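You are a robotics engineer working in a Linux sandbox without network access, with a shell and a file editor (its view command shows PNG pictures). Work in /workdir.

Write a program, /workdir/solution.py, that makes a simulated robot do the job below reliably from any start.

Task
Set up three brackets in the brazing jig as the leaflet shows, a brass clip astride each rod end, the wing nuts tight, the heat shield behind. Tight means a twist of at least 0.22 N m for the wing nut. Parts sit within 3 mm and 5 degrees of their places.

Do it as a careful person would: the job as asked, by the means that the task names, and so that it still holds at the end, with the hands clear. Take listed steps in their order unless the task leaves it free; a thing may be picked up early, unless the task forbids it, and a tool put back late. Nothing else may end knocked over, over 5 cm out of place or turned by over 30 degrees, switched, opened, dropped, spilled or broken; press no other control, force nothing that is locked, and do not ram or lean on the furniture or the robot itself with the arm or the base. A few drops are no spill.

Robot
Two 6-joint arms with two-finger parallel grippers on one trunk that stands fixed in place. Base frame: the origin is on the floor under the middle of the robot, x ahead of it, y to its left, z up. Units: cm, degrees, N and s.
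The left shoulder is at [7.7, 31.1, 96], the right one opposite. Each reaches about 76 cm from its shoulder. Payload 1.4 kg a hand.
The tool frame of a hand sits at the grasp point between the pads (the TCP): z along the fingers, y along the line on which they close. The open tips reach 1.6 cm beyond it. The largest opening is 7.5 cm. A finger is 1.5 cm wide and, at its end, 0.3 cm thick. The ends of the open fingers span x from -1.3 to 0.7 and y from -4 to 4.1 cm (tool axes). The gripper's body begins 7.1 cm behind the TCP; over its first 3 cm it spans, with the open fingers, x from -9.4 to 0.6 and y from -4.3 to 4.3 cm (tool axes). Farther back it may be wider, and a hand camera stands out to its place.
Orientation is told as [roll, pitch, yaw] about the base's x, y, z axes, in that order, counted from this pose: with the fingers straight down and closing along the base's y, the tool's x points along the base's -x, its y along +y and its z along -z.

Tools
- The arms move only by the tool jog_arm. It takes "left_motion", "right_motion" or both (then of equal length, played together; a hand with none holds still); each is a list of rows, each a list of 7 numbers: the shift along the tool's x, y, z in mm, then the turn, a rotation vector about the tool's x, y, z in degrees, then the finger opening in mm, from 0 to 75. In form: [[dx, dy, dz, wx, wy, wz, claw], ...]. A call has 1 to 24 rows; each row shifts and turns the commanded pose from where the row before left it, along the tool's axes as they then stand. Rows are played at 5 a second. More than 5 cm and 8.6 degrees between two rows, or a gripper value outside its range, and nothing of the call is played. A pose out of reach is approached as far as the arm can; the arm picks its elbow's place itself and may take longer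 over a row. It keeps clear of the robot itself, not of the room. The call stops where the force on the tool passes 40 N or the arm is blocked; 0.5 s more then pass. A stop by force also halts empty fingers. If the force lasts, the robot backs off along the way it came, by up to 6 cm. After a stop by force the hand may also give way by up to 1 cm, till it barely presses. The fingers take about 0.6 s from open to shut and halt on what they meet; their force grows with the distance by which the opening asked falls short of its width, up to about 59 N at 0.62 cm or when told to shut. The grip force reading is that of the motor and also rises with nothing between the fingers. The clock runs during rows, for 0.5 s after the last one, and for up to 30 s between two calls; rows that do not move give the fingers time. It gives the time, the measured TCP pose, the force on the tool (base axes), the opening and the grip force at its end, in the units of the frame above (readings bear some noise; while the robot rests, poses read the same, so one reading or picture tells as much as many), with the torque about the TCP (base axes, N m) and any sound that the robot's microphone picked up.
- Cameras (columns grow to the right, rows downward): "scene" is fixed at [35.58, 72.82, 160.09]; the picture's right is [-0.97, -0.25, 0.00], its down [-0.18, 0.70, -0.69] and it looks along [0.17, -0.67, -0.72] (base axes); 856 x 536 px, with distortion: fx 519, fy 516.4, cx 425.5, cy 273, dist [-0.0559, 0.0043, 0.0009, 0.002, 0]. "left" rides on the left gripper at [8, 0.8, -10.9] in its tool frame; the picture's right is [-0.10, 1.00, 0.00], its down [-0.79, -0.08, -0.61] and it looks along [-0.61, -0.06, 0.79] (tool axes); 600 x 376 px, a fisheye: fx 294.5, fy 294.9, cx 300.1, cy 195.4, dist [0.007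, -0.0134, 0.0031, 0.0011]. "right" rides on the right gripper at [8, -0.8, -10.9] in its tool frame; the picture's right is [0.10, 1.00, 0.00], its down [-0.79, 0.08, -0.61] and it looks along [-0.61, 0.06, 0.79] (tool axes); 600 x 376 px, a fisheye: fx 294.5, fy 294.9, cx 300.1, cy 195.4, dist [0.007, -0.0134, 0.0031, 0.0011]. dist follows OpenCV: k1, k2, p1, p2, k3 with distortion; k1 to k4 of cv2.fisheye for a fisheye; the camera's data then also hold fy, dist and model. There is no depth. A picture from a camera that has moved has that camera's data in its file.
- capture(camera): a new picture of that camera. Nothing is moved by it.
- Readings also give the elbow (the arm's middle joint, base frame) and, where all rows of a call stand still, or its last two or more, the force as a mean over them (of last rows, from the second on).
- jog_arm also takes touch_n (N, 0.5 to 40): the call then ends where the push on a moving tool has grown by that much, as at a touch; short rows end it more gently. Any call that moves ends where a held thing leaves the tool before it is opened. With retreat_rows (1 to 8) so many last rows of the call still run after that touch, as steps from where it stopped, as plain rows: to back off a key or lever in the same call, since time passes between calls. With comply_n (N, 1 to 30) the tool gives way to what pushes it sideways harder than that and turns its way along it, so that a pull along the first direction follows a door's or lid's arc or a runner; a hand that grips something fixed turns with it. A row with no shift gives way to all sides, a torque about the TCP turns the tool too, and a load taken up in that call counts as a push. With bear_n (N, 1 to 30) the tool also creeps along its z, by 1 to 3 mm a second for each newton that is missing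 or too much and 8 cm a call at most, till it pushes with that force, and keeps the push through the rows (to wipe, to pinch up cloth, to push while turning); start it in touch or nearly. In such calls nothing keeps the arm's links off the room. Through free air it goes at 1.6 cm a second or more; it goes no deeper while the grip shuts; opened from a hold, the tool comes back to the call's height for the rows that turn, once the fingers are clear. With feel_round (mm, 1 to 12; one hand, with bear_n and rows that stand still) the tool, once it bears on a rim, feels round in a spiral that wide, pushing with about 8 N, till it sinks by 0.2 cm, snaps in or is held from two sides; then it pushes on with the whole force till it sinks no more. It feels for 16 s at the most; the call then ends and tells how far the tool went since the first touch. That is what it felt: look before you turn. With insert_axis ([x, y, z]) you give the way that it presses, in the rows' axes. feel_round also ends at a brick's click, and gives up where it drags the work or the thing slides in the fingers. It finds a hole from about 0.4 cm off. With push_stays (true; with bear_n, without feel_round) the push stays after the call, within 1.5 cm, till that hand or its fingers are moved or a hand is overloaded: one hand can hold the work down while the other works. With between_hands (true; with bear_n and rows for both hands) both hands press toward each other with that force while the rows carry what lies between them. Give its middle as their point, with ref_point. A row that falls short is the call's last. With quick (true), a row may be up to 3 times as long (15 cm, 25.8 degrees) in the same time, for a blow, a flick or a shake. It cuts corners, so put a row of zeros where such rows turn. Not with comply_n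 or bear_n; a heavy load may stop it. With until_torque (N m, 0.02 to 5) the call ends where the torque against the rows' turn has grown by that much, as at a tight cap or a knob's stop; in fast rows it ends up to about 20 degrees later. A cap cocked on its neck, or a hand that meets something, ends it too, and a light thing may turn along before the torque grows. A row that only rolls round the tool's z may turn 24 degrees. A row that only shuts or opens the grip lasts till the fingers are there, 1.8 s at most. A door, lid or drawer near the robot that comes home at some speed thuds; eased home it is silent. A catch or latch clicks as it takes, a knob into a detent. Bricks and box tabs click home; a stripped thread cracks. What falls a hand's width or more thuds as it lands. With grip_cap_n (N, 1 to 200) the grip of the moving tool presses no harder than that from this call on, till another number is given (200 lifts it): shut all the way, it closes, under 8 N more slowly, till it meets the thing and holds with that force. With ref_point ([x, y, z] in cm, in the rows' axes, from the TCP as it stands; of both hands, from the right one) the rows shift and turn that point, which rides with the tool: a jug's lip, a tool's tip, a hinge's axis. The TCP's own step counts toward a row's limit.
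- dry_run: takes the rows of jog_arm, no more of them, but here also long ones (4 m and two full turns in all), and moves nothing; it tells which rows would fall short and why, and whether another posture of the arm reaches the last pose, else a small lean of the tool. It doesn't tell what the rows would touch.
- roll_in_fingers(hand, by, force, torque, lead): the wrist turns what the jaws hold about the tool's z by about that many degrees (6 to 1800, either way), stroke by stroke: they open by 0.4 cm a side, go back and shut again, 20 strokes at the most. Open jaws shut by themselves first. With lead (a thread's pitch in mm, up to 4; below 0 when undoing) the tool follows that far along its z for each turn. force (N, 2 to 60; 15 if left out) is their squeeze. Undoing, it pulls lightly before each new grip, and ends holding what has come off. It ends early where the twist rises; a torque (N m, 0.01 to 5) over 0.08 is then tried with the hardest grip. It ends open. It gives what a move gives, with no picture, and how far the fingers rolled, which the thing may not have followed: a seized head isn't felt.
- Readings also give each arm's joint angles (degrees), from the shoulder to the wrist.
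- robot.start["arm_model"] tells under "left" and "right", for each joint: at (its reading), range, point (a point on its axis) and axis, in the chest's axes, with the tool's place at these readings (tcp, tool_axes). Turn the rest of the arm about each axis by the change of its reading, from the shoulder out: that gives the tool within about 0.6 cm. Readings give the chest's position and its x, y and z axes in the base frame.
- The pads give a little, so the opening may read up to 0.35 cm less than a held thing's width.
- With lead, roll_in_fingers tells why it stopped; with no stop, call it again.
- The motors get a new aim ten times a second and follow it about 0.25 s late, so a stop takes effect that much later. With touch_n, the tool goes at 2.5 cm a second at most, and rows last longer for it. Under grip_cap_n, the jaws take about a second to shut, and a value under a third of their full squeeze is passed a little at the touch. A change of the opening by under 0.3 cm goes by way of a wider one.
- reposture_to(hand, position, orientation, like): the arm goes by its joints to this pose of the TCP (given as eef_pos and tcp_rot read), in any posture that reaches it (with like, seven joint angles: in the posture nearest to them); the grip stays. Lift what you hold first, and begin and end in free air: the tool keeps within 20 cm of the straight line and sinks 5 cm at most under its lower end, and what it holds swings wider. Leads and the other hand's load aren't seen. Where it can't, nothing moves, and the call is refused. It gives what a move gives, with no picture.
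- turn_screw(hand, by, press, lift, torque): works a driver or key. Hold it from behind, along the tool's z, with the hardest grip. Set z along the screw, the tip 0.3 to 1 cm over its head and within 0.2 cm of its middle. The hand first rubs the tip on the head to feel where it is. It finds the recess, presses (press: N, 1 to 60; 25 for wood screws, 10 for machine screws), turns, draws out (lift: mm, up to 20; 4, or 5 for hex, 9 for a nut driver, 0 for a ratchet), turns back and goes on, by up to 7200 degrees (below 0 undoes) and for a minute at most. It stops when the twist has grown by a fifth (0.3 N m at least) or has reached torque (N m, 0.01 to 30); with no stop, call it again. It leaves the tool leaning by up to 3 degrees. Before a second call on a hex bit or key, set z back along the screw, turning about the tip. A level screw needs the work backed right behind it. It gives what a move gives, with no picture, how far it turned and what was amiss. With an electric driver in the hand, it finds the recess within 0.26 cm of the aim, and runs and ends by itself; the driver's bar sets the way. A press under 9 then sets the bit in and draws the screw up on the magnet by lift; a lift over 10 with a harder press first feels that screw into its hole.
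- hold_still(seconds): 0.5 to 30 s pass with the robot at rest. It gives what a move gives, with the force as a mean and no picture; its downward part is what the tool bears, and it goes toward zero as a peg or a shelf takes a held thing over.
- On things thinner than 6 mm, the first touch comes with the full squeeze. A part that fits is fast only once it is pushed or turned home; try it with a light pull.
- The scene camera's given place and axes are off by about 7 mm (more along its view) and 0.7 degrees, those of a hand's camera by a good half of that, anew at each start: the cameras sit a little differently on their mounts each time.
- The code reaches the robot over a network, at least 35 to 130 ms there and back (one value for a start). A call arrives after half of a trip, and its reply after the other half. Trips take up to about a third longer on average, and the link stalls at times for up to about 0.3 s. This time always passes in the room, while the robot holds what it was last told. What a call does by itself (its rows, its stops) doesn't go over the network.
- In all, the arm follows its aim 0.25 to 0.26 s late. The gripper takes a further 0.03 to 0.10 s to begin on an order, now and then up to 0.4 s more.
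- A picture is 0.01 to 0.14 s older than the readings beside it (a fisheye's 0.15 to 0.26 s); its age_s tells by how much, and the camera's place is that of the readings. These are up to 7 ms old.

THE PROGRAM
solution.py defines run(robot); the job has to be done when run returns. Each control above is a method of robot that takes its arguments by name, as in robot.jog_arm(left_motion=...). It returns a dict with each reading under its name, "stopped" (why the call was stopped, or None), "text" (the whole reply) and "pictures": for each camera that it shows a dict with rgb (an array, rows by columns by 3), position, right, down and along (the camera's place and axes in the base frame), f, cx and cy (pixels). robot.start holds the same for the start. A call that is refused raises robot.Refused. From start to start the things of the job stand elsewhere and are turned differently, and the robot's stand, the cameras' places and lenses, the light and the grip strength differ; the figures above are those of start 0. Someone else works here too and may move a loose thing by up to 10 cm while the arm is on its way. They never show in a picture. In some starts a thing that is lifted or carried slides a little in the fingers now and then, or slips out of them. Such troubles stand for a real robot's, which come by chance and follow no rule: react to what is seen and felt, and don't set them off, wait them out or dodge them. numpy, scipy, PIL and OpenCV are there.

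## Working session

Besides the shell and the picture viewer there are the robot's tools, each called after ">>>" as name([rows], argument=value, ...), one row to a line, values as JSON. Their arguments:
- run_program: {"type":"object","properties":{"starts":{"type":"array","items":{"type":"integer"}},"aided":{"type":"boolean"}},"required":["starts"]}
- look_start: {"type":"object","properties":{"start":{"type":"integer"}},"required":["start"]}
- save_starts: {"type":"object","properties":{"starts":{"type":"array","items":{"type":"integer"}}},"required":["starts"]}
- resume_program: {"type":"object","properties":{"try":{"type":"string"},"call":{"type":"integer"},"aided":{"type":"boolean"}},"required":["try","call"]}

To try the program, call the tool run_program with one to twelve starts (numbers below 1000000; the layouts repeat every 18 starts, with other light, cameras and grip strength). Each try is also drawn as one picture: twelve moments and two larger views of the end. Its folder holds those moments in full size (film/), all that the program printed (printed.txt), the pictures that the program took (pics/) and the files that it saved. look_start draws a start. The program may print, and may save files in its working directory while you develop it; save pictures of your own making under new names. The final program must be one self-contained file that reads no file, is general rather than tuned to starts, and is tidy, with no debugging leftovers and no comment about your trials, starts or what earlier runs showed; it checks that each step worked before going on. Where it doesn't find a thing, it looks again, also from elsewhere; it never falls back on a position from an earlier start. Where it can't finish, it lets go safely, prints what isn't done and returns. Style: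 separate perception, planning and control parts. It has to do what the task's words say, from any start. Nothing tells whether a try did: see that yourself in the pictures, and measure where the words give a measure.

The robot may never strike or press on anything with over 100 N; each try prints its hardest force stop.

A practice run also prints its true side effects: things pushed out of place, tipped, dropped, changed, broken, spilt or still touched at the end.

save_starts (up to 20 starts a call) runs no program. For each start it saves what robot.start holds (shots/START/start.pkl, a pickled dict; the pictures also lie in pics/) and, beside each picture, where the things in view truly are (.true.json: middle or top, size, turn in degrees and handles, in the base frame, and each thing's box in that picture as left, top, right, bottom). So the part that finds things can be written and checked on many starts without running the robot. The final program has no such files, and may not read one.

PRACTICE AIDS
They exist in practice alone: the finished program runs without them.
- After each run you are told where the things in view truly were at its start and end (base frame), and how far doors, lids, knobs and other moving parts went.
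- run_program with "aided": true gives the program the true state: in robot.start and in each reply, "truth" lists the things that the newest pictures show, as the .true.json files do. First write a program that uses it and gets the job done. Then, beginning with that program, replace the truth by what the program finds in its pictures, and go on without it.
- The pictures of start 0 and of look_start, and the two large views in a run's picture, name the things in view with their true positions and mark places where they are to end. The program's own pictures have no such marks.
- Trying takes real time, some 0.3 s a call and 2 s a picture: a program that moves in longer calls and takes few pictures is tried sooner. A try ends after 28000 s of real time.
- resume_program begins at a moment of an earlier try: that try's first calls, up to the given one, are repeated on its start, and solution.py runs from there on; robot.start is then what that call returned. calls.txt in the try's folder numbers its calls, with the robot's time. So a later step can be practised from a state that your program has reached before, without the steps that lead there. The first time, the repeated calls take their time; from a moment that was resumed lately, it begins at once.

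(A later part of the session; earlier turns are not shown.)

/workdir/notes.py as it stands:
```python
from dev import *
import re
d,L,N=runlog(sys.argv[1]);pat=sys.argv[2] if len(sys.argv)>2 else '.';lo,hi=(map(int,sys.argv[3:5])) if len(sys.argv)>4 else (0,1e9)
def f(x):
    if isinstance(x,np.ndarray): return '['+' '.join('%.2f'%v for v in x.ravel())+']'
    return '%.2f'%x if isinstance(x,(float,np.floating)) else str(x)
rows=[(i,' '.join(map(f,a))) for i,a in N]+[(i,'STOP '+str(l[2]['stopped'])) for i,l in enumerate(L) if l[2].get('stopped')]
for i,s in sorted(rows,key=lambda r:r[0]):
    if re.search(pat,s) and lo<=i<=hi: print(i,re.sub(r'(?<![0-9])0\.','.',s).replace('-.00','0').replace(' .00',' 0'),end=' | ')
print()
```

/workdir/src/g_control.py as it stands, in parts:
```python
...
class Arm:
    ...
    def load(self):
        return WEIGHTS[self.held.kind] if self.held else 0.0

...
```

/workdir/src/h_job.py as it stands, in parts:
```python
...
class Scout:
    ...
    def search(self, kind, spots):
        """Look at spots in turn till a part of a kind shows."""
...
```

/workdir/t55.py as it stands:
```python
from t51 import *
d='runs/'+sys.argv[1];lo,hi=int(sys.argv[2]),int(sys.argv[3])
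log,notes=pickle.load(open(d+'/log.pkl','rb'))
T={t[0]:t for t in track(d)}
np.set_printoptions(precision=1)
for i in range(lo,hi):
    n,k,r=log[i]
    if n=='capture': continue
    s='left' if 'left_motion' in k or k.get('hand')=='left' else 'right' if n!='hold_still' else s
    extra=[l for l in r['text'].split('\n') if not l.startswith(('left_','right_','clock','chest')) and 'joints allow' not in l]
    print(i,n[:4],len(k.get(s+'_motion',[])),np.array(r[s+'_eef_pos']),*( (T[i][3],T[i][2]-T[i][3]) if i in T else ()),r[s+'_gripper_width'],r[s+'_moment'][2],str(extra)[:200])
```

```bash
cd /workdir && cat src/f_planning.py
```

```text
# =============================================================================
# Planning: where the parts belong, how to hold them and which way to go
# =============================================================================

def seats(kind):
    """The places of a kind of part in the jig's frame, the farthest from its board first."""
    if kind == "shield":
        return [flat_pose(FORK_X, 0, 0)]
    spots = {"sheet": [(-6.19, -0.07, 0.77)], "rod": [(-0.11, 0, 0.98)], "strap": [(0, 0, 1.19)], "nut": [(0, 0, 2.57)],
             "clip": [(-5.0, -2.42, 0.98), (-5.0, 2.42, 0.98)]}[kind]
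    stations = STATIONS[::-1] if kind in ("sheet", "clip") else STATIONS
    return [flat_pose(x, station + y, z) for station in stations for x, y, z in spots]


STATION_NAMES = dict(zip(("the left bracket", "the middle bracket", "the right bracket"), STATIONS))


def station_of(seat):
    return min(STATION_NAMES, key=lambda name: abs(STATION_NAMES[name] - seat[1, 3]))


def landing(kind, index):
    """Where a part is put down: a nut on the start of its thread, a strap turned against the drag of its nut."""
    return seats(kind)[index] @ flat_pose(0, 0, THREAD * (kind == "nut"), 1.5 * (kind == "strap"))


# Two opposite faces of a part: their normal, distance, extent along the part and in height, how far
# above the part's bottom the finger tips may end, and what is lost by choosing them.
Pinch = collections.namedtuple("Pinch", "axis width along heights depths cost")
PINCHES = {
    "sheet": [Pinch(X, 4.82, (-3.1, 4.9), (0, 0.2), (-0.45, 0.02), 0)],
    "rod": [Pinch(Y, 5.44, (-5.8, 3.1), (0.25, 0.35), (-0.35, 0.05), 0)],
    "clip": [Pinch(Y, 1.0, (-0.6, 0.6), (0, 0.7), (0.12,), 0), Pinch(X, 1.2, (-0.5, 0.5), (0, 0.82), (0.12,), 1.0)],
    "strap": [Pinch(Y, 6.38, (-1, 1), (0, 1.38), (0.25,), 0),
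              Pinch(X, 2.0, (-3.19, 3.19), (0.39, 1.38), (0.25, 0.6), 0.3)],
    "nut": [Pinch(Y, 1.7, (-0.02, 0.02), (0, 1.03), (0.15,), 0), Pinch(X, 3.82, (-0.19, 0.19), (1.19, 1.76), (0.7,), 1.5)],
}
SPARE = 0.55
Grasp = collections.namedtuple("Grasp", "tool width cost")


def hand_points():
    """Points on a finger, and on the palm and the camera with its stalk."""
    edges = FINGERS[1].samples[0]
    cells = np.round(edges / np.where(edges[:, 2:] > 0.3, 0.28, 0.9)).astype(int)
    finger = np.r_[FINGERS[1].pieces[0][3], edges[np.unique(cells, axis=0, return_index=True)[1]]]
    palm = np.r_[box(np.linspace(-9.4, 0.9, 6), np.linspace(-4.6, 4.6, 5), (-6.8,)), box((-9.4, 0.9), (-6, 0, 6), (-10, -14))]
    camera = np.array([8.6, 0.0, -11.7]) + grid((1, 1, 1), 1) * (1.1, 1.9, 1.1) @ rot(Y, 38)
    return finger, np.r_[palm, camera, box((2, 4, 6), (0,), (-11.5,)), box((-7.5, -1.3), (-3.2, 3.2), (-17, -20))]


FINGER_POINTS, BODY_POINTS = hand_points()


def finger_points(openings):
    """Points on both fingers for one opening or many."""
    points = FINGER_POINTS + np.asarray(openings)[..., None, None] / 2 * Y
    return np.concatenate([points, points * (1, -1, 1)], -2)


def carry_all(tools, points):
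    return points @ tools[:, :3, :3].transpose(0, 2, 1) + tools[:, None, :3, 3]


def grasps_of(kind, up=Z):
    """Ways to hold a part that lies with the given direction of its own frame up."""
    shape, found = SHAPES[kind], []
    for pinch, sign in itertools.product(PINCHES[kind], (1, -1)):
        if abs(pinch.axis @ up) > 0.3:
            continue
        upward = unit(up - pinch.axis * (pinch.axis @ up))
        axes = np.array([np.cross(sign * pinch.axis, upward), sign * pinch.axis, upward]).T
        spans = box(np.linspace(*pinch.along, 2 + round(np.ptp(pinch.along) / 0.08)), (0,), np.linspace(*pinch.heights, 9))
        face = (spans[:, :1] * (X + Y - pinch.axis) + spans[:, 2:] * Z) @ axes
        bottom, middle = (shape.corners @ upward).min(), shape.middle @ axes[:, 0]
        ahead = np.arange(face[:, 0].min() - 0.6, face[:, 0].max() + 0.6, 0.1)
        for tilt, depth in itertools.product(range(-20, 56, 5), pinch.depths):
            pad = PAD @ leaning(0, tilt).T
            lowest = pad[pad[:, 2].argmin()]
            places = box(ahead, (0,), (bottom + depth,)) - lowest
            cover = np.clip(pad_inset((face - places[:, None]) @ leaning(0, tilt)) / 0.25, 0, 1) + 1e-9
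            centre = cover @ face / cover.sum(1)[:, None]
            width = np.sqrt((cover * ((face - centre[:, None]) ** 2).sum(2)).sum(1) / cover.sum(1))
            firm = np.minimum(width, 0.45) * cover.max(1) + 1e-6
            costs = pinch.cost + (0.15 + 0.07 * np.abs(centre[:, 0] - middle)) / firm + 0.3 * ((tilt - 25) / 30) ** 2
            bins = np.round((centre[:, 0] - middle) / 1.2)
            for index in (np.where(bins == which, costs, np.inf).argmin() for which in np.unique(bins)):
                if costs[index] < 8:
                    found.append(Grasp(pose(axes @ places[index], axes @ leaning(0, tilt)), pinch.width, costs[index]))
    return found


def opening_for(width):
    return np.minimum(np.asarray(width) + 2 * SPARE, 7.5)


def tool_costs(hand, terrain, tools, widths, openings, margin=1.2):
    """How awkward each tool pose is for an arm that comes from above; infinite where it cannot be."""
    room = hand.readings_for(tools)[1]
    costs = np.full(len(tools), np.inf)
    near = np.flatnonzero((room > 2) & (tools[:, 2, 2] < -0.5))
    for rows in np.array_split(near, 1 + len(near) // 2000):
        above = tools[rows].copy()
        above[:, 2, 3] += 2.5
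        spare = np.minimum(room[rows], hand.readings_for(above)[1] + 2)
        body = carry_all(tools[rows], BODY_POINTS)
        clear = (body[..., 2] - terrain.at(body, margin)).min(1)
        good = (spare > 2) & (clear > 0.4) & (body[..., 0].min(1) > NEAREST)
        rows, spare, clear = rows[good], spare[good], clear[good]
        fingers = carry_all(tools[rows], np.concatenate([finger_points(widths[rows]), finger_points(openings[rows])], 1))
        tight, loose = ((fingers[..., 2] - terrain.at(fingers, gap)).min(1) for gap in (0.1, 0.4))
        costs[rows] = np.where(tight < 0, np.inf, 2.0 * (loose < 0) + 4.0 * np.maximum(1 - spare / 14, 0) ** 2
                               + np.maximum(1.4 - clear, 0))
    return costs


def slants(kind):
    """Turns (about the upright, then about the hand's way ahead) by which a hand may be off square at a part."""
    skews, rolls = {"sheet": ((10, 20, 30), ()), "strap": ((10, 20, 30, 40), (8, 15, 22, 29))}.get(kind, ((), ()))
    return list(itertools.product([0, *skews, *-np.array(skews)], [0, *rolls, *-np.array(rolls)]))


def slanted(tools, skew, roll):
    """Tool poses after such a turn about their finger tips."""
    rolls = Rotation.from_rotvec(roll * unit(np.cross(tools[:, :3, 1], Z)), degrees=True).as_matrix()
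    out = tools.copy()
    out[:, :3, :3] = rot(Z, skew) @ rolls @ tools[:, :3, :3]
    out[:, :3, 3] += (tools - out)[:, :3, :3] @ PAD[0]
    return out


def is_rolled(thing, tool):
    """Whether one finger is lower than the other beside a part that lies level."""
    return abs(tool[2, 1]) > 0.17 and np.abs(thing.pose[2, :3]).max() > 0.995 and thing.kind == "strap"


def lies_behind(world, thing):
    """Whether a part lies on the table beyond the jig and the boards, where the hand has little room."""
    return thing.centre[0] > world.jig.pose[0, 3] + 10 and carry(thing.pose, thing.shape.corners)[:, 2].min() < TABLE + 0.4


Leg = collections.namedtuple("Leg", "side grasp tool opening goal cost")


class Carrier:
    """Finds how to bring a part to its seat, if need be by way of other spots and the other arm."""

    LEG_COST = 6.0
    FIRST_TWIST = 80

    def __init__(self, world, thing):
        self.world, self.thing = world, thing
        self.terrain = world.terrain(without=[thing])

    def rests(self):
        """Poses in which the part can be put down meanwhile, upright or the way it lies."""
        world, thing, kind = self.world, self.thing, self.thing.kind
        if kind in ("sheet", "rod"):
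            taken = [other.seat for other in world.all(kind)]
            return [world.jig.pose @ seat for index, seat in enumerate(seats(kind)) if index not in taken]
        spots = [carry(world.jig.pose, box((-1.5, 1.5), (-5.75, 5.75, -15.3, 15.3), (0,)))]
        spots += [carry(board.pose, box((-9, -5, -1, 3), (-8, 0, 8), (0,))) for board in world.all("sheet board", "rod board")]
        lying = max(attitudes_of(kind), key=lambda attitude: attitude[2] @ thing.pose[2, :3])
        found = []
        for attitude in [UPRIGHT] + [lying] * bool(tilt_of(lying) > 45):
            corners = thing.shape.corners @ attitude.T
            low, high = corners.min(0), corners.max(0)
            footprint = box(*np.linspace(low - 0.5, high + 0.5, 9).T[:2], (0,))
            for spot, yaw in itertools.product(np.concatenate(spots), range(0, 360, 20)):
                ground = flat_pose(*spot, yaw)
                if np.abs(self.terrain.at(carry(ground, footprint), 0.3) - spot[2]).max() < 0.15:
                    found.append(ground @ pose(-low[2] * Z, attitude))
        return found

    def costs(self, hand, goals, rests, grasps):
        """For each pose of the part and each grasp, the cost of the hand being there; a nut must also be twisted."""
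        tools = np.array(goals + rests)[:, None] @ np.array([grasp.tool for grasp in grasps])
        widths = np.tile([grasp.width for grasp in grasps], len(tools))
        costs = tool_costs(hand, self.terrain, tools.reshape(-1, 4, 4), widths, opening_for(widths)).reshape(len(tools), -1)
        if self.thing.kind == "nut":
            turns = [np.roll(costs[:len(goals)], step, 0) for step in range(self.FIRST_TWIST // 10 + 1)]
            costs[:len(goals)] = np.max(turns, 0)
        return costs

    def picks(self, grasps):
        """Slant by slant, the tool poses in which the part can be taken as it lies, with their openings and costs.

        A rolled hand has its lower finger on the table, and needs both finger tips well beside the part.
        """
        thing = self.thing
        square, widths = thing.pose @ np.array([grasp.tool for grasp in grasps]), np.array([grasp.width for grasp in grasps])
        bottom = carry(thing.pose, thing.shape.corners)[:, 2].min()
        for skew, roll in slants(thing.kind):
            tools, slope = slanted(square, skew, roll), abs(math.tan(math.radians(skew)))
            spans = widths * math.hypot(1, slope) + (2.0 if thing.kind == "strap" else 1.0) * slope
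            good = (np.abs(square[:, 2, 1]) < 0.3) & (spans < 7.2)
            if roll:
                tools[:, 2, 3] += bottom + 0.15 - carry_all(tools, finger_points(opening_for(spans)))[..., 2].min(1)
                tips = carry_all(inverse(thing.pose) @ tools, PAD[0] + np.array([Y, -Y]))
                good &= np.abs(tips[..., 1]).max(1) < 3.0
            cost = (skew != 0) + (skew / 15) ** 2 + (roll != 0) + (roll / 13) ** 2
            yield tools, widths, opening_for(spans), np.where(good, cost, np.inf)

    def pick_costs(self, hand, grasps):
        """For each grasp the least cost of taking the part, with the tool's pose and opening for that."""
        options, margin = [], 0.5 if lies_behind(self.world, self.thing) else 1.2
        for tools, widths, openings, costs in self.picks(grasps):
            options.append((costs + tool_costs(hand, self.terrain, tools, widths, openings, margin), tools, openings))
            if self.thing.kind == "strap" and options[0][0].min() < 1:
                break
        costs, tools, openings = (np.array(column) for column in zip(*options))
        best = costs.argmin(0), np.arange(len(grasps))
        return costs[best], tools[best], openings[best]

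    def plan(self, seat, relays):
        """The first leg of the cheapest way to a seat, or None. A part that is held stays in that grasp."""
        thing, hands = self.thing, self.world.hands
        grasps = grasps_of(thing.kind)
        if tilt_of(thing.pose) > 15:
            grasps = grasps + grasps_of(thing.kind, thing.pose[2, :3])
        goals, rests = like_poses(thing.kind, seat), self.rests() if relays else []
        poses, to_go = goals + rests, np.r_[np.zeros(len(goals)), np.full(len(rests), np.inf)]
        own = np.array([grasp.cost for grasp in grasps]) + self.LEG_COST
        there = np.array([self.costs(hand, goals, rests, grasps) for hand in hands.values()])
        for _ in range(2):
            onward = (there + to_go[:, None]).min(1) + own
            to_go = np.minimum(to_go, (there + onward[:, None]).min((0, 2)))
        legs = []
        for (side, hand), costs in zip(hands.items(), there):
            if thing.parent is hand.tool:
                grasp = Grasp(inverse(thing.local), hand.opening, 0.0)
                totals = self.costs(hand, goals, rests, [grasp])[:, 0] + to_go + self.LEG_COST
                legs.append(Leg(side, grasp, hand.tool.pose, hand.opening, poses[totals.argmin()], totals.min()))
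            elif not self.world.is_held(thing):
                picks, tools, openings = self.pick_costs(hand, grasps)
                totals = costs + to_go[:, None] + own + picks
                goal, grasp = np.unravel_index(totals.argmin(), totals.shape)
                legs.append(Leg(side, grasps[grasp], tools[grasp], openings[grasp], poses[goal], totals.min()))
        best = min(legs, key=lambda leg: leg.cost)
        return best if np.isfinite(best.cost) else None

    def straight(self, seat):
        """The leg that goes straight to a seat, unless that is awkward."""
        leg = self.plan(seat, False)
        return leg if leg is not None and leg.cost < 2 * self.LEG_COST else None

    def best(self, seat):
        """The first leg of a good way to a seat."""
        return self.straight(seat) or self.plan(seat, True)


def next_leg(world, kind, seat):
    """The loose part that best goes to a seat, with its first leg; None if there is no way for any.

    What lies on the jig goes first, and what is in doubt or has failed goes last.
    """
    def rank(thing):
        return thing.centre[2] < JIG_TOP, thing.failures // 2, thing.merit < 0.58

    for _, group in itertools.groupby(sorted(world.loose(kind), key=rank), rank):
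        carriers = [Carrier(world, thing) for thing in group]
        for relays in (False, True):
            legs = [(carrier.thing, carrier.best(seat) if relays else carrier.straight(seat)) for carrier in carriers]
            legs = [(thing, leg) for thing, leg in legs if leg is not None]
            if legs:
                return min(legs, key=lambda pair: pair[1].cost + pair[0].centre[0] * (0.4 if kind == "sheet" else 0.02))
    return None


Sweep = collections.namedtuple("Sweep", "side tilt first last")
NUT_OPENING = 6.0


def nut_grip(foot, azimuth, tilt):
    """The tool's pose when it holds a nut by the hub; foot is the middle of the nut's underside."""
    axes, slope = leaning(azimuth, tilt), math.tan(math.radians(tilt))
    return pose(foot + 0.45 * Z - min(0.25 * (1 / slope - slope), 0.6) * rot(Z, azimuth) @ X - axes @ PAD[0], axes)


def best_sweep(world, nut, foot):
    """The arm, its tilt and the azimuths between which it can turn a nut clockwise farthest."""
    terrain, azimuths, found = world.terrain([nut]), np.arange(150, -151, -5), []
    for (side, hand), tilt in itertools.product(world.hands.items(), range(15, 60, 5)):
        tools = np.array([nut_grip(foot, azimuth, tilt) for azimuth in azimuths])
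        costs = tool_costs(hand, terrain, tools, np.full(len(tools), 1.7), np.full(len(tools), NUT_OPENING))
        room = np.minimum(hand.readings_for(tools)[1], 20) * np.isfinite(costs)
        for first, count in itertools.product(range(len(tools)), range(13, 30)):
            least = room[first:first + count].min()
            if first + count <= len(tools) and least > 3:
                merit = 2.5 * count - 30 * (count < 22) - tilt / 2 + least
                found.append((merit, Sweep(side, tilt, azimuths[first], azimuths[first + count - 1])))
    return max(found)[1] if found else None


# By which arm a board is slid, and the middles and width of the ribs by which it can be held.
Handle = collections.namedtuple("Handle", "side xs ys width opening")
HANDLES = {"sheet board": Handle("left", PEDESTALS, (3.6, 5.0, 6.5), 2.48, 5.0),
           "rod board": Handle("right", (2.5,), (0.0, -3.0, 3.0), 0.96, 3.0)}
SQUARE_REACH = 55.5


def board_shift(world, board, ahead):
    """How far to draw a board for a square grip on what lies some way ahead of its middle.

    The middle stays well on the table.
    """
    nearest = max(SQUARE_REACH - ahead, world.jig.pose[0, 3] + TABLE_EDGE + 4.5)
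    return min(nearest - board.pose[0, 3], 0.0) * X


def board_grip(world, board, shift):
    """The tool's pose, in a board's frame, on a free rib by which the board can be shifted."""
    handle, terrain, found = HANDLES[board.kind], world.terrain(), []
    hand = world.hands[handle.side]
    for x, y, azimuth, tilt in itertools.product(handle.xs, handle.ys, (90, -90), range(-10, 40, 10)):
        axes = leaning(azimuth, tilt)
        pad = PAD @ axes.T
        grip = pose((x, y, 0.2) - pad[pad[:, 2].argmin()], axes)
        tools = np.array([shifted(board.pose @ grip, share * shift) for share in (0, 0.5, 1)])
        cost = tool_costs(hand, terrain, tools[:1], np.array([handle.width + 0.9]), np.array([handle.opening]))[0]
        room, body = hand.readings_for(tools)[1].min(), carry_all(tools, BODY_POINTS)
        if np.isfinite(cost) and room > 4 and (body[..., 2] - terrain.at(body, 1.2)).min() > 0.4:
            found.append((cost + abs(tilt) / 15 + abs(y) / 3 - min(room, 20) / 5 - x / 10, grip))
    return min(found, key=lambda pair: pair[0])[1] if found else None


SHIELD_TOP = 7.6
SHIELD_END = 11.5
# By its lean, where the middle of the shield's underside comes to rest in the forks: ahead of its seat and above it.
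FORK_RESTS = np.array([(0, 0, 0), (5, 0.09, 0.05), (10, 0.1, 1.08), (20, 0.13, 1.61), (30, 0.19, 1.84), (45, 0.48, 2.09)])


def shield_grip(along, slant, side):
    """The tool's pose in the shield's frame when it holds the top edge."""
    axes = rot(X, slant) @ leaning(90 * side, 0)
    pad = PAD @ axes.T
    return pose((0, along, SHIELD_TOP - 1.8) - pad[pad[:, 2].argmin()] * (0, 1, 1), axes)


def leaned(where, lean, height=0.0):
    """A pose with its top turned toward the robot, about a point at some height of its own."""
    return turned(where, rot(where[:3, 1], -lean), carry(where, height * Z))


def in_forks(lean):
    """The shield's pose on the jig when it has been let down into the forks at a lean."""
    ahead, height = (np.interp(lean, FORK_RESTS[:, 0], column) for column in FORK_RESTS.T[1:])
    return leaned(flat_pose(FORK_X + ahead, 0, height), lean)


def one_end_in_forks(lean, end):
    """As in_forks, but only one end is down, and the other is still above the wall of its fork."""
    level = in_forks(lean)
    lift = 2.5 - carry(level, SHAPES["shield"].corners)[:, 2].min()
    return turned(level, rot(X, -end * math.degrees(lift / (2 * SHIELD_END))), carry(level, end * SHIELD_END * Y))


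def cocked(end):
    """The shield's pose on the jig when it stands in the forks with one end on top of the wall."""
    return turned(flat_pose(FORK_X, 0.3 * end, 0), rot(X, 4.9 * end), np.array([FORK_X, (0.3 - SHIELD_END) * end, 0]))


def end_push(world, shield, end):
    """An arm and the pose in which its shut fingers touch an end face of the shield; None if there is none."""
    terrain, points, found = world.terrain([shield]), finger_points(0.0), []
    spot, outward = carry(shield.pose, (0, end * SHIELD_END, 2.0)), end * world.jig.pose[:3, 1]
    for (side, hand), azimuth, tilt in itertools.product(world.hands.items(), range(-60, 61, 10), range(10, 65, 5)):
        tool = pose(spot - leaning(azimuth, tilt) @ PAD[:2].mean(0), leaning(azimuth, tilt))
        local = carry(inverse(shield.pose) @ tool, points)
        beside = local[np.abs(local[:, 0]) < 0.7]
        lap = (SHIELD_END - end * beside[:, 1]).max()
        tools = np.array([shifted(tool, (lap + way) * outward) for way in (-0.8, 0.8)])
        cost = tool_costs(hand, terrain, tools, np.zeros(2), np.zeros(2)).max()
        found.append((cost + 4 * lap + tilt / 50, side, shifted(tool, lap * outward)))
    cost, side, tool = min(found, key=lambda row: row[0])
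    return (side, tool) if np.isfinite(cost) else None


def near_tip(tool, opening):
    """The corner of the near finger's tip that touches a shield in front of it."""
    tips = carry(tool, PAD[:2] - math.copysign(opening / 2, tool[0, 1]) * Y)
    return tips[tips[:, 0].argmax()]


def righting_tool(grip, lean, opening):
    """The tool's pose on the jig when the tip of the near finger has pushed the shield upright."""
    tool = pose((0, grip[1, 3], 0), rot(Y, -lean) @ grip[:3, :3])
    return shifted(tool, (np.array([FORK_X - 0.45, 0, 6.0]) - near_tip(tool, opening)) * (1, 0, 1))


ShieldPlan = collections.namedtuple("ShieldPlan", "side grip first_lean lean last_lean")
RIGHTING_OPENING = 3.3


def plan_shield(world, shield):
    """A grip on the shield, and the leans with which the hand can take it, set it in the forks and right it."""
    jig, terrain, found = world.jig.pose, world.terrain([shield]), []

    def least_lean(hand, leans, tool_at):
        tools = np.array([[shifted(tool_at(lean), height * Z) for height in (0, 2)] for lean in leans])
        body = carry_all(tools[:, 0], BODY_POINTS)
        good = (hand.readings_for(tools)[1].min(1) > 2.5) & ((body[..., 2] - terrain.at(body, 1.2)).min(1) > 0.4)
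        return leans[good.argmax()] if good.any() else np.inf

    for (side, hand), along, slant, flip in itertools.product(world.hands.items(), (0, 4, -4, 8, -8), range(-30, 31, 15), (1, -1)):
        grip = shield_grip(along, slant, flip)
        first = least_lean(hand, range(0, 9, 2), lambda lean: leaned(shield.pose, lean, SHIELD_TOP - 1) @ grip)
        lean = least_lean(hand, [0, 2, 4, *range(12, 49, 2)], lambda lean: jig @ in_forks(lean) @ grip)
        last = least_lean(hand, range(min(lean, 48), 61, 2), lambda lean: jig @ righting_tool(grip, lean, RIGHTING_OPENING))
        cost = lean + 15 * (lean > 4) + last / 2 + 4 * max(first - 4, first / 4) + 1.2 * abs(along) + abs(slant) / 10
        found.append((cost, ShieldPlan(side, grip, first, lean, last)))
    cost, plan = min(found, key=lambda pair: pair[0])
    return plan if np.isfinite(cost) else None


def viewpoint(hand, terrain, target, near, turn=0.0, level=0.0):
    """A tool pose, not lower than a level, from which the camera sees a spot steeply and from about some way off."""
    mount, offset = hand.camera.local, target - hand.base.pose[:3, 3]
    tools, costs = [], []
    for swing, tilt, off in itertools.product((0, -20, 20, -40, 40), range(-10, 55, 5), (10, 20)):
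        axes = leaning(math.degrees(math.atan2(offset[1], offset[0])) + swing, tilt)
        ray = axes @ mount[:3, :3] @ rot(X, off) @ Z
        for way in near + np.arange(0, 25, 2.0):
            tools.append(pose(target - way * ray - axes @ mount[:3, 3], axes))
            costs.append(way / near / math.sqrt(max(-ray[2], 0.1)) + abs(swing - turn) / 60 - off / 50)
    tools = np.array(tools)
    points = carry_all(tools, np.r_[finger_points(7.5), BODY_POINTS])
    clear = (points[..., 2] - np.maximum(terrain.at(points, 2.5) + 2.5, level)).min(1) > 0
    good = clear & (hand.readings_for(tools)[1] > 5) & (points[..., 0].min(1) > NEAREST + 3)
    rays = (tools @ mount)[:, :3, 3] - target
    sight = target + unit(rays)[:, None] * np.arange(3.5, 14, 0.7)[:, None]
    hidden = (sight[..., 2] < terrain.at(sight, 0.8)).any(1) & (target[2] < JIG_TOP - 4)
    return tools[np.where(good, costs + 1.5 * hidden, np.inf).argmin()] if good.any() else None


def raised(hand, joints, level):
    """Joint angles that hold the tool straight above its place at a height, or drawn in if that is too far."""
    tool = hand.tool_at(joints)
    rise = level - tool[2, 3]
    inward = unit((hand.base.pose[:3, 3] - tool[:3, 3]) * (1, 1, 0))
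    for draw in (0, 0.15, 0.3, 0.5, 0.8) if rise > 0 else ():
        found, room = hand.readings_for(shifted(tool, rise * (Z + draw * inward)))
        if room > 0:
            return found
    return joints - (0, max(rise, 0) * 1.3, 0, 0, 0, 0)


def route(hand, terrain, start, goal, points):
    """Two poses of the arm between which it can swing from above one place to above another."""
    heights = [hand.tool_at(joints)[2, 3] for joints in (start, goal)]
    for level in np.arange(min(heights), 125, 2.5):
        first, last = (raised(hand, joints, level) for joints in (start, goal))
        count = 2 + round(np.abs(last - first).max() / 3)
        swept = carry_all(np.array([hand.tool_at(joints) for joints in np.linspace(first, last, count)]), points)
        if (swept[..., 2] - terrain.at(swept, 2.5)).min() > 2.0:
            break
    return first, last
```

```bash
cd /workdir && python3 notes.py 039_start201 '^(leg|trouble|grip|held|miss|rolled|down|choose|sits|wider|other|STOP|recover|resync)' 640 770 | cut -c1-7000; cat ov.py
```

```text
647 leg strap 2 right 14.66 [67.85 -18.70 74.68] 47.01 2.00 | 659 rolled [.03 -.15 .16] | 660 grip strap 2.00 2.06 33.10 [-.42 -.52 .23 -31.89 3.51 -10.31] | 663 held strap .55 [1.27 -.01 .48 -84.24 -83.78 57.31] | 664 recover stopped in row 24 (right hand): the force on the tool passed | 664 STOP stopped in row 24 (right hand): the force on the tool passed its limit at 54 N (the readings are from after the stop); the commanded pose is now the measured one | 667 recover stopped in row 10 (right hand): the force on the tool passed | 667 STOP stopped in row 10 (right hand): the force on the tool passed its limit at 64 N (the readings are from after the stop); the commanded pose is now the measured one | 682 wider strap .32 .57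 [.15 .72 -.64 1.09 2.66 2.26] | 682 other strap .57 .81 25.07 | 682 trouble a strap is held awkwardly | 682 leg strap 2 right 9.32 [68.97 -18.72 74.67] 47.31 2.00 | 692 rolled [-.15 .02 .09] | 693 grip strap 2.00 2.10 34.00 [-.06 -.42 .27 -10.38 -.51 10.43] | 696 held strap .86 [1.14 -.22 1.59 -100.83 -90.31 28.69] | 699 held strap .89 [1.16 -.22 1.59 -100.68 -90.33 29.10] | 702 held strap .86 [1.17 -.22 1.59 -100.61 -90.31 29.32] | 702 miss [-.06 -.09 .89] [.47 .08 .10] | 710 wider strap .50 .62 [-.01 .24 .04 .46 -.46 -1.11] | 710 held strap .62 [1.29 -.22 1.41 -99.37 -91.23 29.64] | 710 down [-.07 -.06 .19 -.62 -.20 -.93] | 715 trouble a strap is held awkwardly | 715 leg strap 2 right 8.69 [69.28 -18.97 74.84] 45.39 2.00 | 727 grip strap 2.00 1.97 29.10 [.17 -.05 -.02 -7.66 -.02 -7.24] | 730 held strap .89 [1.26 -.03 1.58 -100.88 -100.49 41.92] | 733 held strap .84 [1.26 -.03 1.59 -100.92 -100.34 41.98] | 736 held strap .82 [1.26 -.03 1.60 -100.93 -100.27 42.05] | 736 miss [.07 .04 2.76] [.36 .54 .37] | 744 held strap .82 [1.26 -.04 1.60 -100.96 -100.25 42.01] | 744 down [.01 .03 .06 .04 1.09 .33] | 748 choose strap .90 .92 .02 | 748 sits strap [.01 -.03 .02 -.07 .02 .58] | 748 leg nut 0 right 6.73 [37.16 -47.96 75.93] 39.76 1.70 | 759 grip nut 1.70 1.60 22.50 [.13 -.02 .04 .19 .15 .18] | 762 held nut .84 [.56 0 1.71 .03 -140.75 -.01] | 766 held nut .73 [.56 -.01 1.72 0 -140.43 .03] | 769 held nut .69 [.55 -.01 1.73 -.02 -140.43 .09] | 769 miss [.04 0 1.27] [-.11 .02 -.11] | 
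"ov.py RUN calls [halfspan] [nolines]: pictures with the belief after them drawn in"
from dev import *
import os
globals().update(load('a-e'))
d,L,N=runlog(sys.argv[1]);r=int(sys.argv[3]) if len(sys.argv)>3 else 130
S=pickle.load(open(d+'/snaps.pkl','rb')) if os.path.exists(d+'/snaps.pkl') and len(sys.argv)<5 else {}
caps=[i for i,l in enumerate(L) if l[0]=='capture'];calls=[int(x) for x in sys.argv[2].split(',')] if sys.argv[2][0]!='-' else caps[int(sys.argv[2]):]
fs=sorted(glob.glob(d+'/pics/*.png'),key=lambda x:int(x.split('/')[-1].split('_')[0]));fs=fs[len(fs)-len(caps):];ims=[]
Wd=600 if len(calls)<5 else 420
for c in calls:
    i=max(k for k in caps if k<=c);cam=L[i][1]['camera'];p=dict(L[i][2]['pictures'][cam]);p['rgb']=cv2.imread(fs[caps.index(i)])[...,::-1].copy();P=Picture(p);O=[]
    if i in S:
        side,C,T,w,th=S[i];*f,palm=hand_bodies(T,w);O=[Outline(P,C,[(SHAPES[k],q) for k,q in th]+f,[palm])]
    h=min(int(r*.7),188);cy=max(170,h) if h<188 else 188
    im=draw(P,O,Wd/(2*r),(300-r,cy-h,300+r,cy+h));cv2.putText(im,str(i),(5,20),0,.7,(0,255,255),2);ims.append(im)
mont(ims,'v/a.png',2 if len(ims) in(2,4) else min(3,len(ims)))
```

```bash
cd /workdir && python3 notes.py 039_start201 '^(leg|trouble|twist|stroke|nut|sits|STOP|recover|resync|choose)' 950 1080 | cut -c1-5000; python3 t55.py 039_start201 660 672; python3 ov.py 039_start201 663,748,977,990,1020,1060 150
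```

```text
953 choose nut .78 .79 -.02 | 953 nut [.02 0 .01 .19 -.27 167.21] .19 | 955 recover stopped in row 4 (right hand): the torque grew by the amount | 955 STOP stopped in row 4 (right hand): the torque grew by the amount asked; the commanded pose is now the measured one | 956 stroke 2.38 88.86 .34 | 957 recover stopped in row 9 (right hand): the torque grew by the amount | 957 STOP stopped in row 9 (right hand): the torque grew by the amount asked; the commanded pose is now the measured one | 958 stroke 2.40 57.52 .14 | 962 choose nut .72 .41 -.29 | 962 nut [.01 0 -.01 -.22 -.02 111.50] .20 | 962 leg nut 2 right 6.66 [37.42 -31.01 75.92] 24.92 1.70 | 987 twist 98 | 993 choose nut .82 .82 .01 | 993 sits nut [.00 .02 .08 -.14 -.30 2.16] | 997 choose nut .80 .79 0 | 997 nut [.04 .02 .71 .45 .53 92.42] .64 | 999 stroke 1.46 -32.63 .11 | 1003 stroke 1.47 -32.72 .09 | 1007 stroke 1.46 -32.63 .09 | 1011 stroke 1.46 -32.55 .13 | 1015 choose nut .80 .46 -.37 | 1015 nut [.03 .01 .50 .27 0 166.98] .19 | 1017 stroke 1.46 -32.73 .12 | 1021 stroke 1.46 -33.85 .15 | 1025 stroke 1.46 -32.67 .09 | 1029 stroke 1.46 -32.77 .12 | 1033 choose nut .79 .78 0 | 1033 nut [.03 .01 .26 .34 -.08 165.31] .24 | 1035 stroke 1.46 -32.67 .12 | 1039 stroke 1.47 -32.76 .10 | 1043 stroke 1.46 -32.57 .16 | 1047 stroke 1.46 -32.16 .25 | 1051 choose nut .83 .82 -.01 | 1051 nut [.03 .01 .01 .40 -.22 168.24] .29 | 1053 recover stopped in row 3 (right hand): the torque grew by the amount | 1053 STOP stopped in row 3 (right hand): the torque grew by the amount asked; the commanded pose is now the measured one | 1054 stroke 1.47 97.51 -.04 | 1055 recover stopped in row 3 (right hand): the torque grew by the amount | 1055 STOP stopped in row 3 (right hand): the torque grew by the amount asked; the commanded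 pose is now the measured one | 1056 stroke 1.47 93.60 0 | 1060 choose nut .78 .45 -.30 | 1060 nut [.04 .01 .03 .30 .21 111.62] .32 | 1065 choose clip .74 .76 .02 | 1065 sits clip [.06 .01 0 -.09 -.01 .28] | 1065 choose clip .79 .82 .02 | 1065 sits clip [-.21 -.01 0 -.11 -.09 -.12] | 1068 choose clip .77 .81 .03 | 1068 sits clip [.10 -.04 0 .13 -.01 .04] | 1068 choose clip .69 .76 .19 | 1068 sits clip [.03 -.05 .03 -.33 -.76 -.40] | 1073 choose clip .85 .86 .05 | 1073 sits clip [-.10 -.01 0 .04 .09 .15] | 1073 choose clip .86 .86 .03 | 1073 sits clip [-.24 -.03 0 .06 .02 -.24] | 1076 choose clip .86 .88 .02 | 1076 sits clip [-.23 -.01 0 -.01 -.01 -.55] | 
660 jog_ 2 [ 68.2 -19.2  76.6] [ 3.1 71.3 52.3 13.4 26.6 -0.8] [ 0.   0.4 -0.2  1.9 -0.7 -0.6] 2.06 -0.1 []
661 jog_ 5 [ 68.3 -19.2  79. ] [ 3.1 69.  51.2 17.  26.8 -0.7] [ 0.1 -0.9  0.7 -0.1  0.1  0.5] 1.98 0.05 []
662 hold 0 [ 68.2 -19.2  79. ] 1.98 0.0 []
664 jog_ 24 [ 67.7 -18.3  87.8] 1.98 0.05 ['stops so far: 1, the hardest at 54 N', 'stopped in row 24 (right hand): the force on the tool passed its limit at 54 N (the readings are from after the stop); the commanded pose is now the measured 
665 repo 0 [ 67.8 -18.3  88. ] 1.98 -0.06 ['stops so far: 1, the hardest at 54 N']
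666 jog_ 10 [ 67.6 -18.3  92.9] [ 14.4  41.   86.2 -14.8 -16.5  10.7] [-0.  -0.3 -0.7  0.2 -0.5  0.6] 1.98 0.08 ['stops so far: 1, the hardest at 54 N']
667 jog_ 14 [ 67.6 -18.2  87.7] 1.98 0.0 ['stops so far: 2, the hardest at 64 N', 'stopped in row 10 (right hand): the force on the tool passed its limit at 64 N (the readings are from after the stop); the commanded pose is now the measured 
668 repo 0 [ 67.6 -18.1  88. ] 1.98 -0.09 ['stops so far: 2, the hardest at 64 N']
669 jog_ 10 [ 67.6 -18.1  92.9] [ 14.5  41.   86.2 -14.6 -16.7  11.7] [-0.1 -0.5 -0.3  0.1 -0.5  0.3] 1.98 0.1 ['stops so far: 2, the hardest at 64 N']
670 jog_ 15 [ 68.1 -19.6  80.4] [ 2.9 67.9 49.4 21.1 26.2 -1.7] [ 0.   0.3  0.1 -1.3  0.8 -0.5] 1.97 -0.07 ['stops so far: 2, the hardest at 64 N']
671 jog_ 4 [ 68.1 -19.5  79.6] [ 3.  68.5 50.2 19.6 26.3 -1.8] [ 0.   0.3 -0.1 -1.1  0.7 -0.3] 1.97 -0.06 ['stops so far: 2, the hardest at 64 N']
```

View /workdir/v/a.png

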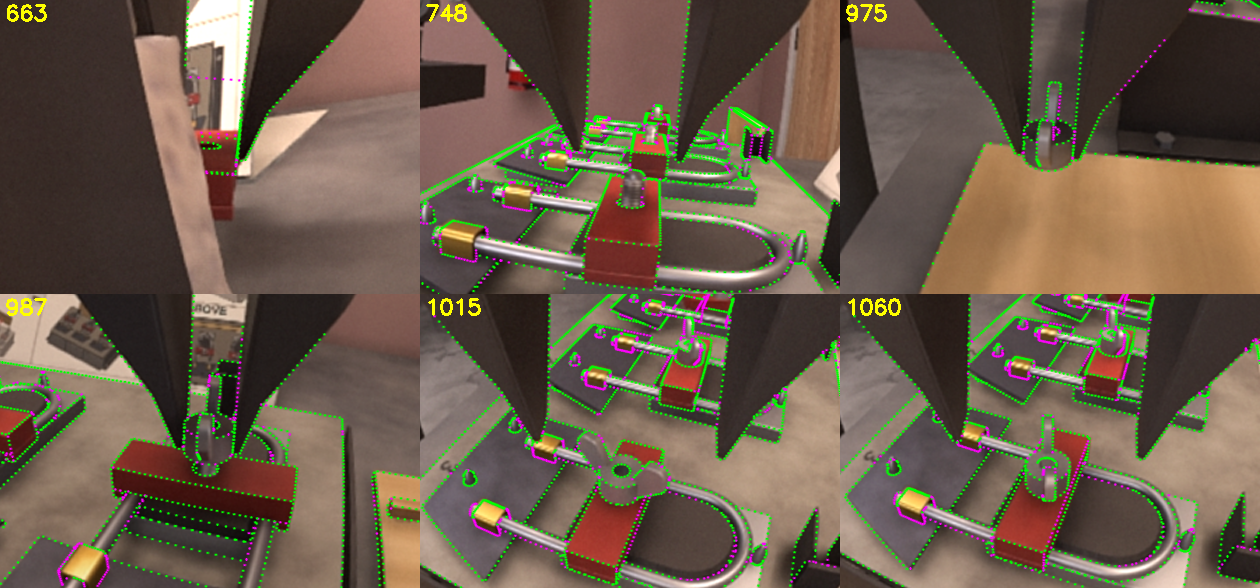

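```bash
cd /workdir && python3 notes.py 039_start201 '^(leg|trouble|grip|held|miss|down|STOP|recover|resync|shield|recog|wall|level|right|board|handle|sits)' 1076 1180 | cut -c1-5000; python3 ov.py 039_start201 1097,1112,1122,1130,1137,1141,1145,1155,1158 200
```

```text
1076 sits clip [-.23 -.01 0 -.01 -.01 -.55] | 1083 handle 2.58 | 1094 board [39.50 29.22 74.90] .46 | 1097 recognise .85 [.20 -.02 .05 .12 .08 -.02] | 1097 shield seen False [13.17 -.02 .06 .10 .11 -.01] | 1097 shield left [.00 4.12 7.58] (0, 14, 20) | 1107 grip shield 1.20 1.15 48.00 [-.04 -.07 0 .13 .30 -.33] | 1110 held shield .92 [-.34 .02 8.70 -110.00 109.87 -30.28] | 1114 held shield .95 [-.33 .01 8.71 -110.01 110.00 -30.15] | 1117 held shield .96 [-.33 0 8.72 -110.05 110.09 -30.05] | 1117 miss [.21 -.21 3.08] [-.53 -.88 .24] | 1131 held shield .90 [-.45 .01 8.75 -109.76 109.51 -30.72] | 1131 down [.04 -.32 .03 -2.11 -3.85 -.97] | 1132 wall [.39 .12 .17 -1.76 .12 .02] | 1133 level [.28 .05 .22 -2.05 .11 .14] | 1136 held shield .67 [-.44 .01 8.77 -109.85 109.65 -30.56] | 1136 level [.07 -.52 .53 -1.90 -.24 -.39] | 1137 right [7.59 3.65 6.99] | 1138 right [8.07 3.88 6.61] | 1139 right [8.51 4.02 6.10] | 1144 recognise .94 [.09 -.19 .02 0 -.65 -.16] | 1144 recognise .43 [-.45 -.21 -.07 -4.11 3.54 .69] | 1144 recognise .64 [-.16 .10 -.58 3.87 -2.12 -1.28] | 1144 shield seen True [9.07 -.17 .03 0 -.60 -.16] | 1147 sits rod [.02 .05 0 .01 -.01 .15] | 1147 sits sheet [.01 -.02 0 -.01 -.01 .43] | 1147 sits clip [.04 -.01 0 .02 .01 .17] | 1147 sits clip [-.24 -.03 0 .03 -.06 .02] | 1147 sits strap [-.08 .04 .03 -.05 .11 1.87] | 1150 sits clip [-.28 0 0 .03 -.17 -.36] | 1150 sits strap [-.08 .04 .03 -.05 .11 1.87] | 1153 sits rod [.02 .03 0 .02 -.09 -.50] | 1153 sits clip [.08 -.04 0 .13 -.01 .01] | 1153 sits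 sheet [.02 -.01 0 0 -.01 .40] | 1153 sits clip [.02 0 0 -.01 -.01 -.33] | 1153 sits strap [.02 .01 -.01 .09 .10 1.51] | 1158 sits rod [.04 -.03 0 .01 .03 -1.42] | 1158 sits sheet [.06 -.02 0 -.03 -.01 .20] | 1158 sits clip [-.04 -.01 0 .06 -.03 -.28] | 1158 sits clip [-.24 -.02 0 .02 0 -.41] | 1158 sits strap [-.04 -.02 .01 .02 .08 1.91] | 1165 handle 2.58 | 1175 board [50.02 28.84 74.90] .08 | 
```

View /workdir/v/a.png

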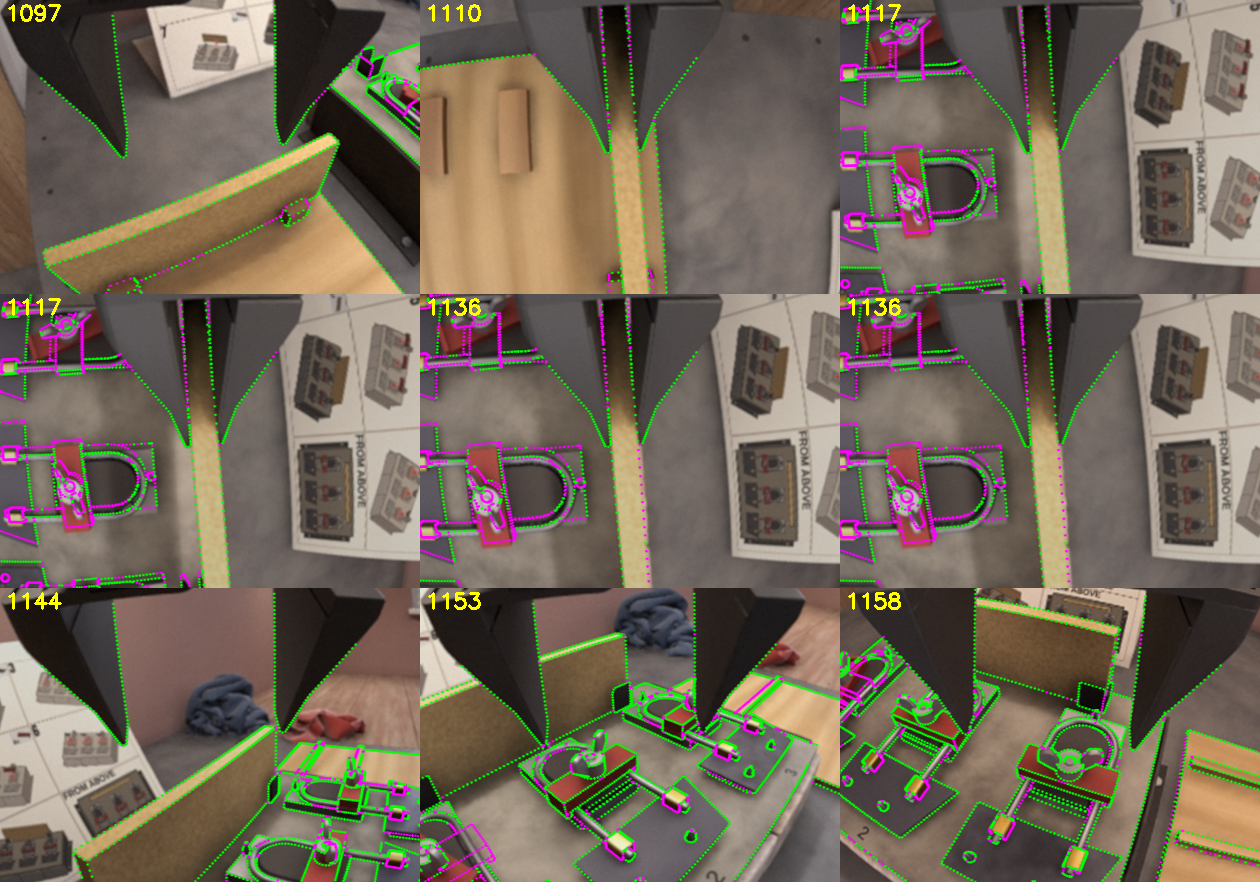

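```bash
cd /workdir && python3 t55.py 039_start201 1050 1076; python3 ov.py 039_start201 1051,1060,1065,1068,1073,1076 200
```

```text
Traceback (most recent call last):
  File "/workdir/t55.py", line 9, in <module>
    s='left' if 'left_motion' in k or k.get('hand')=='left' else 'right' if n!='hold_still' else s
                                                                                                 ^
NameError: name 's' is not defined
```

View /workdir/v/a.png

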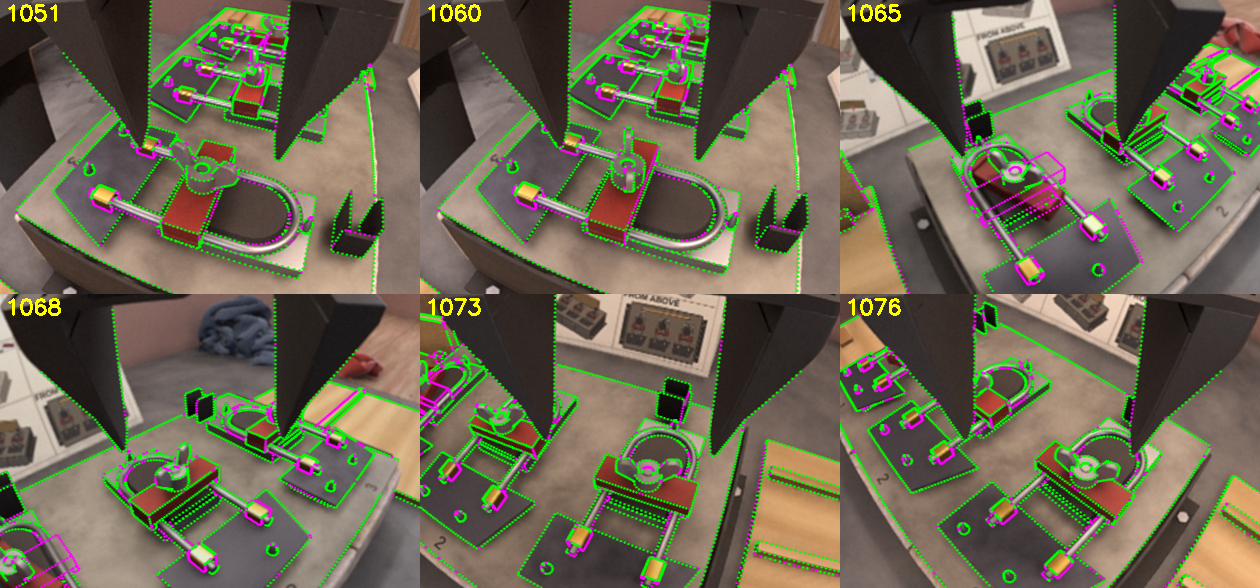

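```bash
cd /workdir && sed -i 's/^for i in range(lo,hi):/s="right"\nfor i in range(lo,hi):/' t55.py && python3 t55.py 039_start201 1046 1066; python3 - <<'E'
import pickle,glob,collections,re
for d in sorted(glob.glob('/workdir/runs/039*')):
    L,N=pickle.load(open(d+'/log.pkl','rb'))
    out=[]
    for i,l in enumerate(L):
        for line in l[2].get('text','').split('\n'):
            if re.search('sound|heard|click|thud|crack|microph',line): out.append((i,line[:90]))
    print(d[-3:],out)
E
grep -n "^10[56]" runs/039_start201/calls.txt | head -20
```

```text
1046 jog_ 5 [ 50.8 -17.8  86. ] [ 14.8  47.2  64.3  67.8  15.9 -86.5] [ 0.4 -0.7  1.3 -1.   0.4 -0.2] 5.97 -0.04 ['stops so far: 2, the hardest at 64 N']
1047 jog_ 13 [ 50.3 -16.7  85.9] [16.  42.7 72.4 54.5 -9.5 51. ] [ 0.3 -0.2 -0.1  1.1 -2.   3.7] 1.46 0.25 ['stops so far: 2, the hardest at 64 N']
1048 jog_ 2 [ 50.4 -17.   86. ] [ 15.9  42.7  72.2  55.2 -10.9  53.8] [ 0.3 -0.2  0.1  0.5 -0.6  1. ] 6.02 0.08 ['stops so far: 2, the hardest at 64 N']
1049 jog_ 12 [ 50.8 -17.9  88.3] [ 14.8  46.3  60.5  72.1  15.5 -85.3] [ 0.3 -0.7  1.6 -0.6  0.3 -0.8] 6.02 -0.01 ['stops so far: 2, the hardest at 64 N']
1050 hold 0 [ 50.8 -17.9  88.3] 6.02 -0.04 ['stops so far: 2, the hardest at 64 N']
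1052 jog_ 5 [ 50.6 -18.1  85.6] [ 14.6  47.2  65.1  67.4  15.7 -86.7] [ 0.4 -0.6  0.7 -0.9  0.5 -0.2] 6.02 -0.08 ['stops so far: 2, the hardest at 64 N']
1053 jog_ 13 [ 50.5 -18.2  85.7] 1.47 -0.3 ['stops so far: 2, the hardest at 64 N', 'stopped in row 3 (right hand): the torque grew by the amount asked; the commanded pose is now the measured one']
1054 repo 0 [ 50.5 -18.2  85.7] 1.47 -0.04 ['stops so far: 2, the hardest at 64 N']
1055 jog_ 24 [ 50.4 -18.1  85.7] 1.47 -0.34 ['stops so far: 2, the hardest at 64 N', 'stopped in row 3 (right hand): the torque grew by the amount asked; the commanded pose is now the measured one']
1056 repo 0 [ 50.4 -18.2  85.7] 1.47 0.0 ['stops so far: 2, the hardest at 64 N']
1057 jog_ 2 [ 50.4 -18.2  85.7] [ 14.8  45.2  68.5  62.8  14.6 -74.6] [ 0.1 -0.   0.  -0.  -0.   0.2] 6.05 0.03 ['stops so far: 2, the hardest at 64 N']
1058 jog_ 5 [ 50.5 -17.9  88.1] [ 15.   45.4  62.4  70.9  15.4 -85.4] [ 0.1  0.2 -0.2  0.4  0.4 -0.7] 6.05 -0.06 ['stops so far: 2, the hardest at 64 N']
1059 hold 0 [ 50.5 -17.9  88.1] 6.05 -0.07 ['stops so far: 2, the hardest at 64 N']
1061 jog_ 24 [ 26.5 -35.5 109.1] [-15.1 -25.1 100.   74.9   0.   -0. ] [-0.  -0.2  0.1 -0.5 -0.6  0.7] 6.05 0.1 ['stops so far: 2, the hardest at 64 N']
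1062 repo 0 [ 26.5 -35.5 109.1] 6.05 0.02 ['stops so far: 2, the hardest at 64 N']
1063 jog_ 19 [47.7  5.9 90.4] [-29.7  48.8  51.9  66.4  -0.3  -2.1] [-0.   0.3 -0.6 -0.3  0.5 -0.1] 7.5 -0.06 ['stops so far: 2, the hardest at 64 N']
1064 hold 0 [47.7  5.9 90.4] 7.5 -0.06 ['stops so far: 2, the hardest at 64 N']
200 []
201 []
203 []
204 []
206 [(962, 'heard: thud')]
207 []
208 []
209 []
105:105 193.6 s jog_arm
106:106 194.7 s hold_still
1050:1050 1713.1 s hold_still
1051:1051 1713.2 s capture
1052:1052 1715.5 s jog_arm
1053:1053 1717.6 s jog_arm
1054:1054 1718.4 s reposture_to
1055:1055 1719.5 s jog_arm
1056:1056 1720.3 s reposture_to
1057:1057 1721.7 s jog_arm
1058:1058 1723.3 s jog_arm
1059:1059 1724.4 s hold_still
1060:1060 1724.4 s capture
1061:1061 1730.6 s jog_arm
1062:1062 1731.4 s reposture_to
1063:1063 1736.2 s jog_arm
1064:1064 1737.3 s hold_still
1065:1065 1737.4 s capture
1066:1066 1740.9 s jog_arm
1067:1067 1741.9 s hold_still
```

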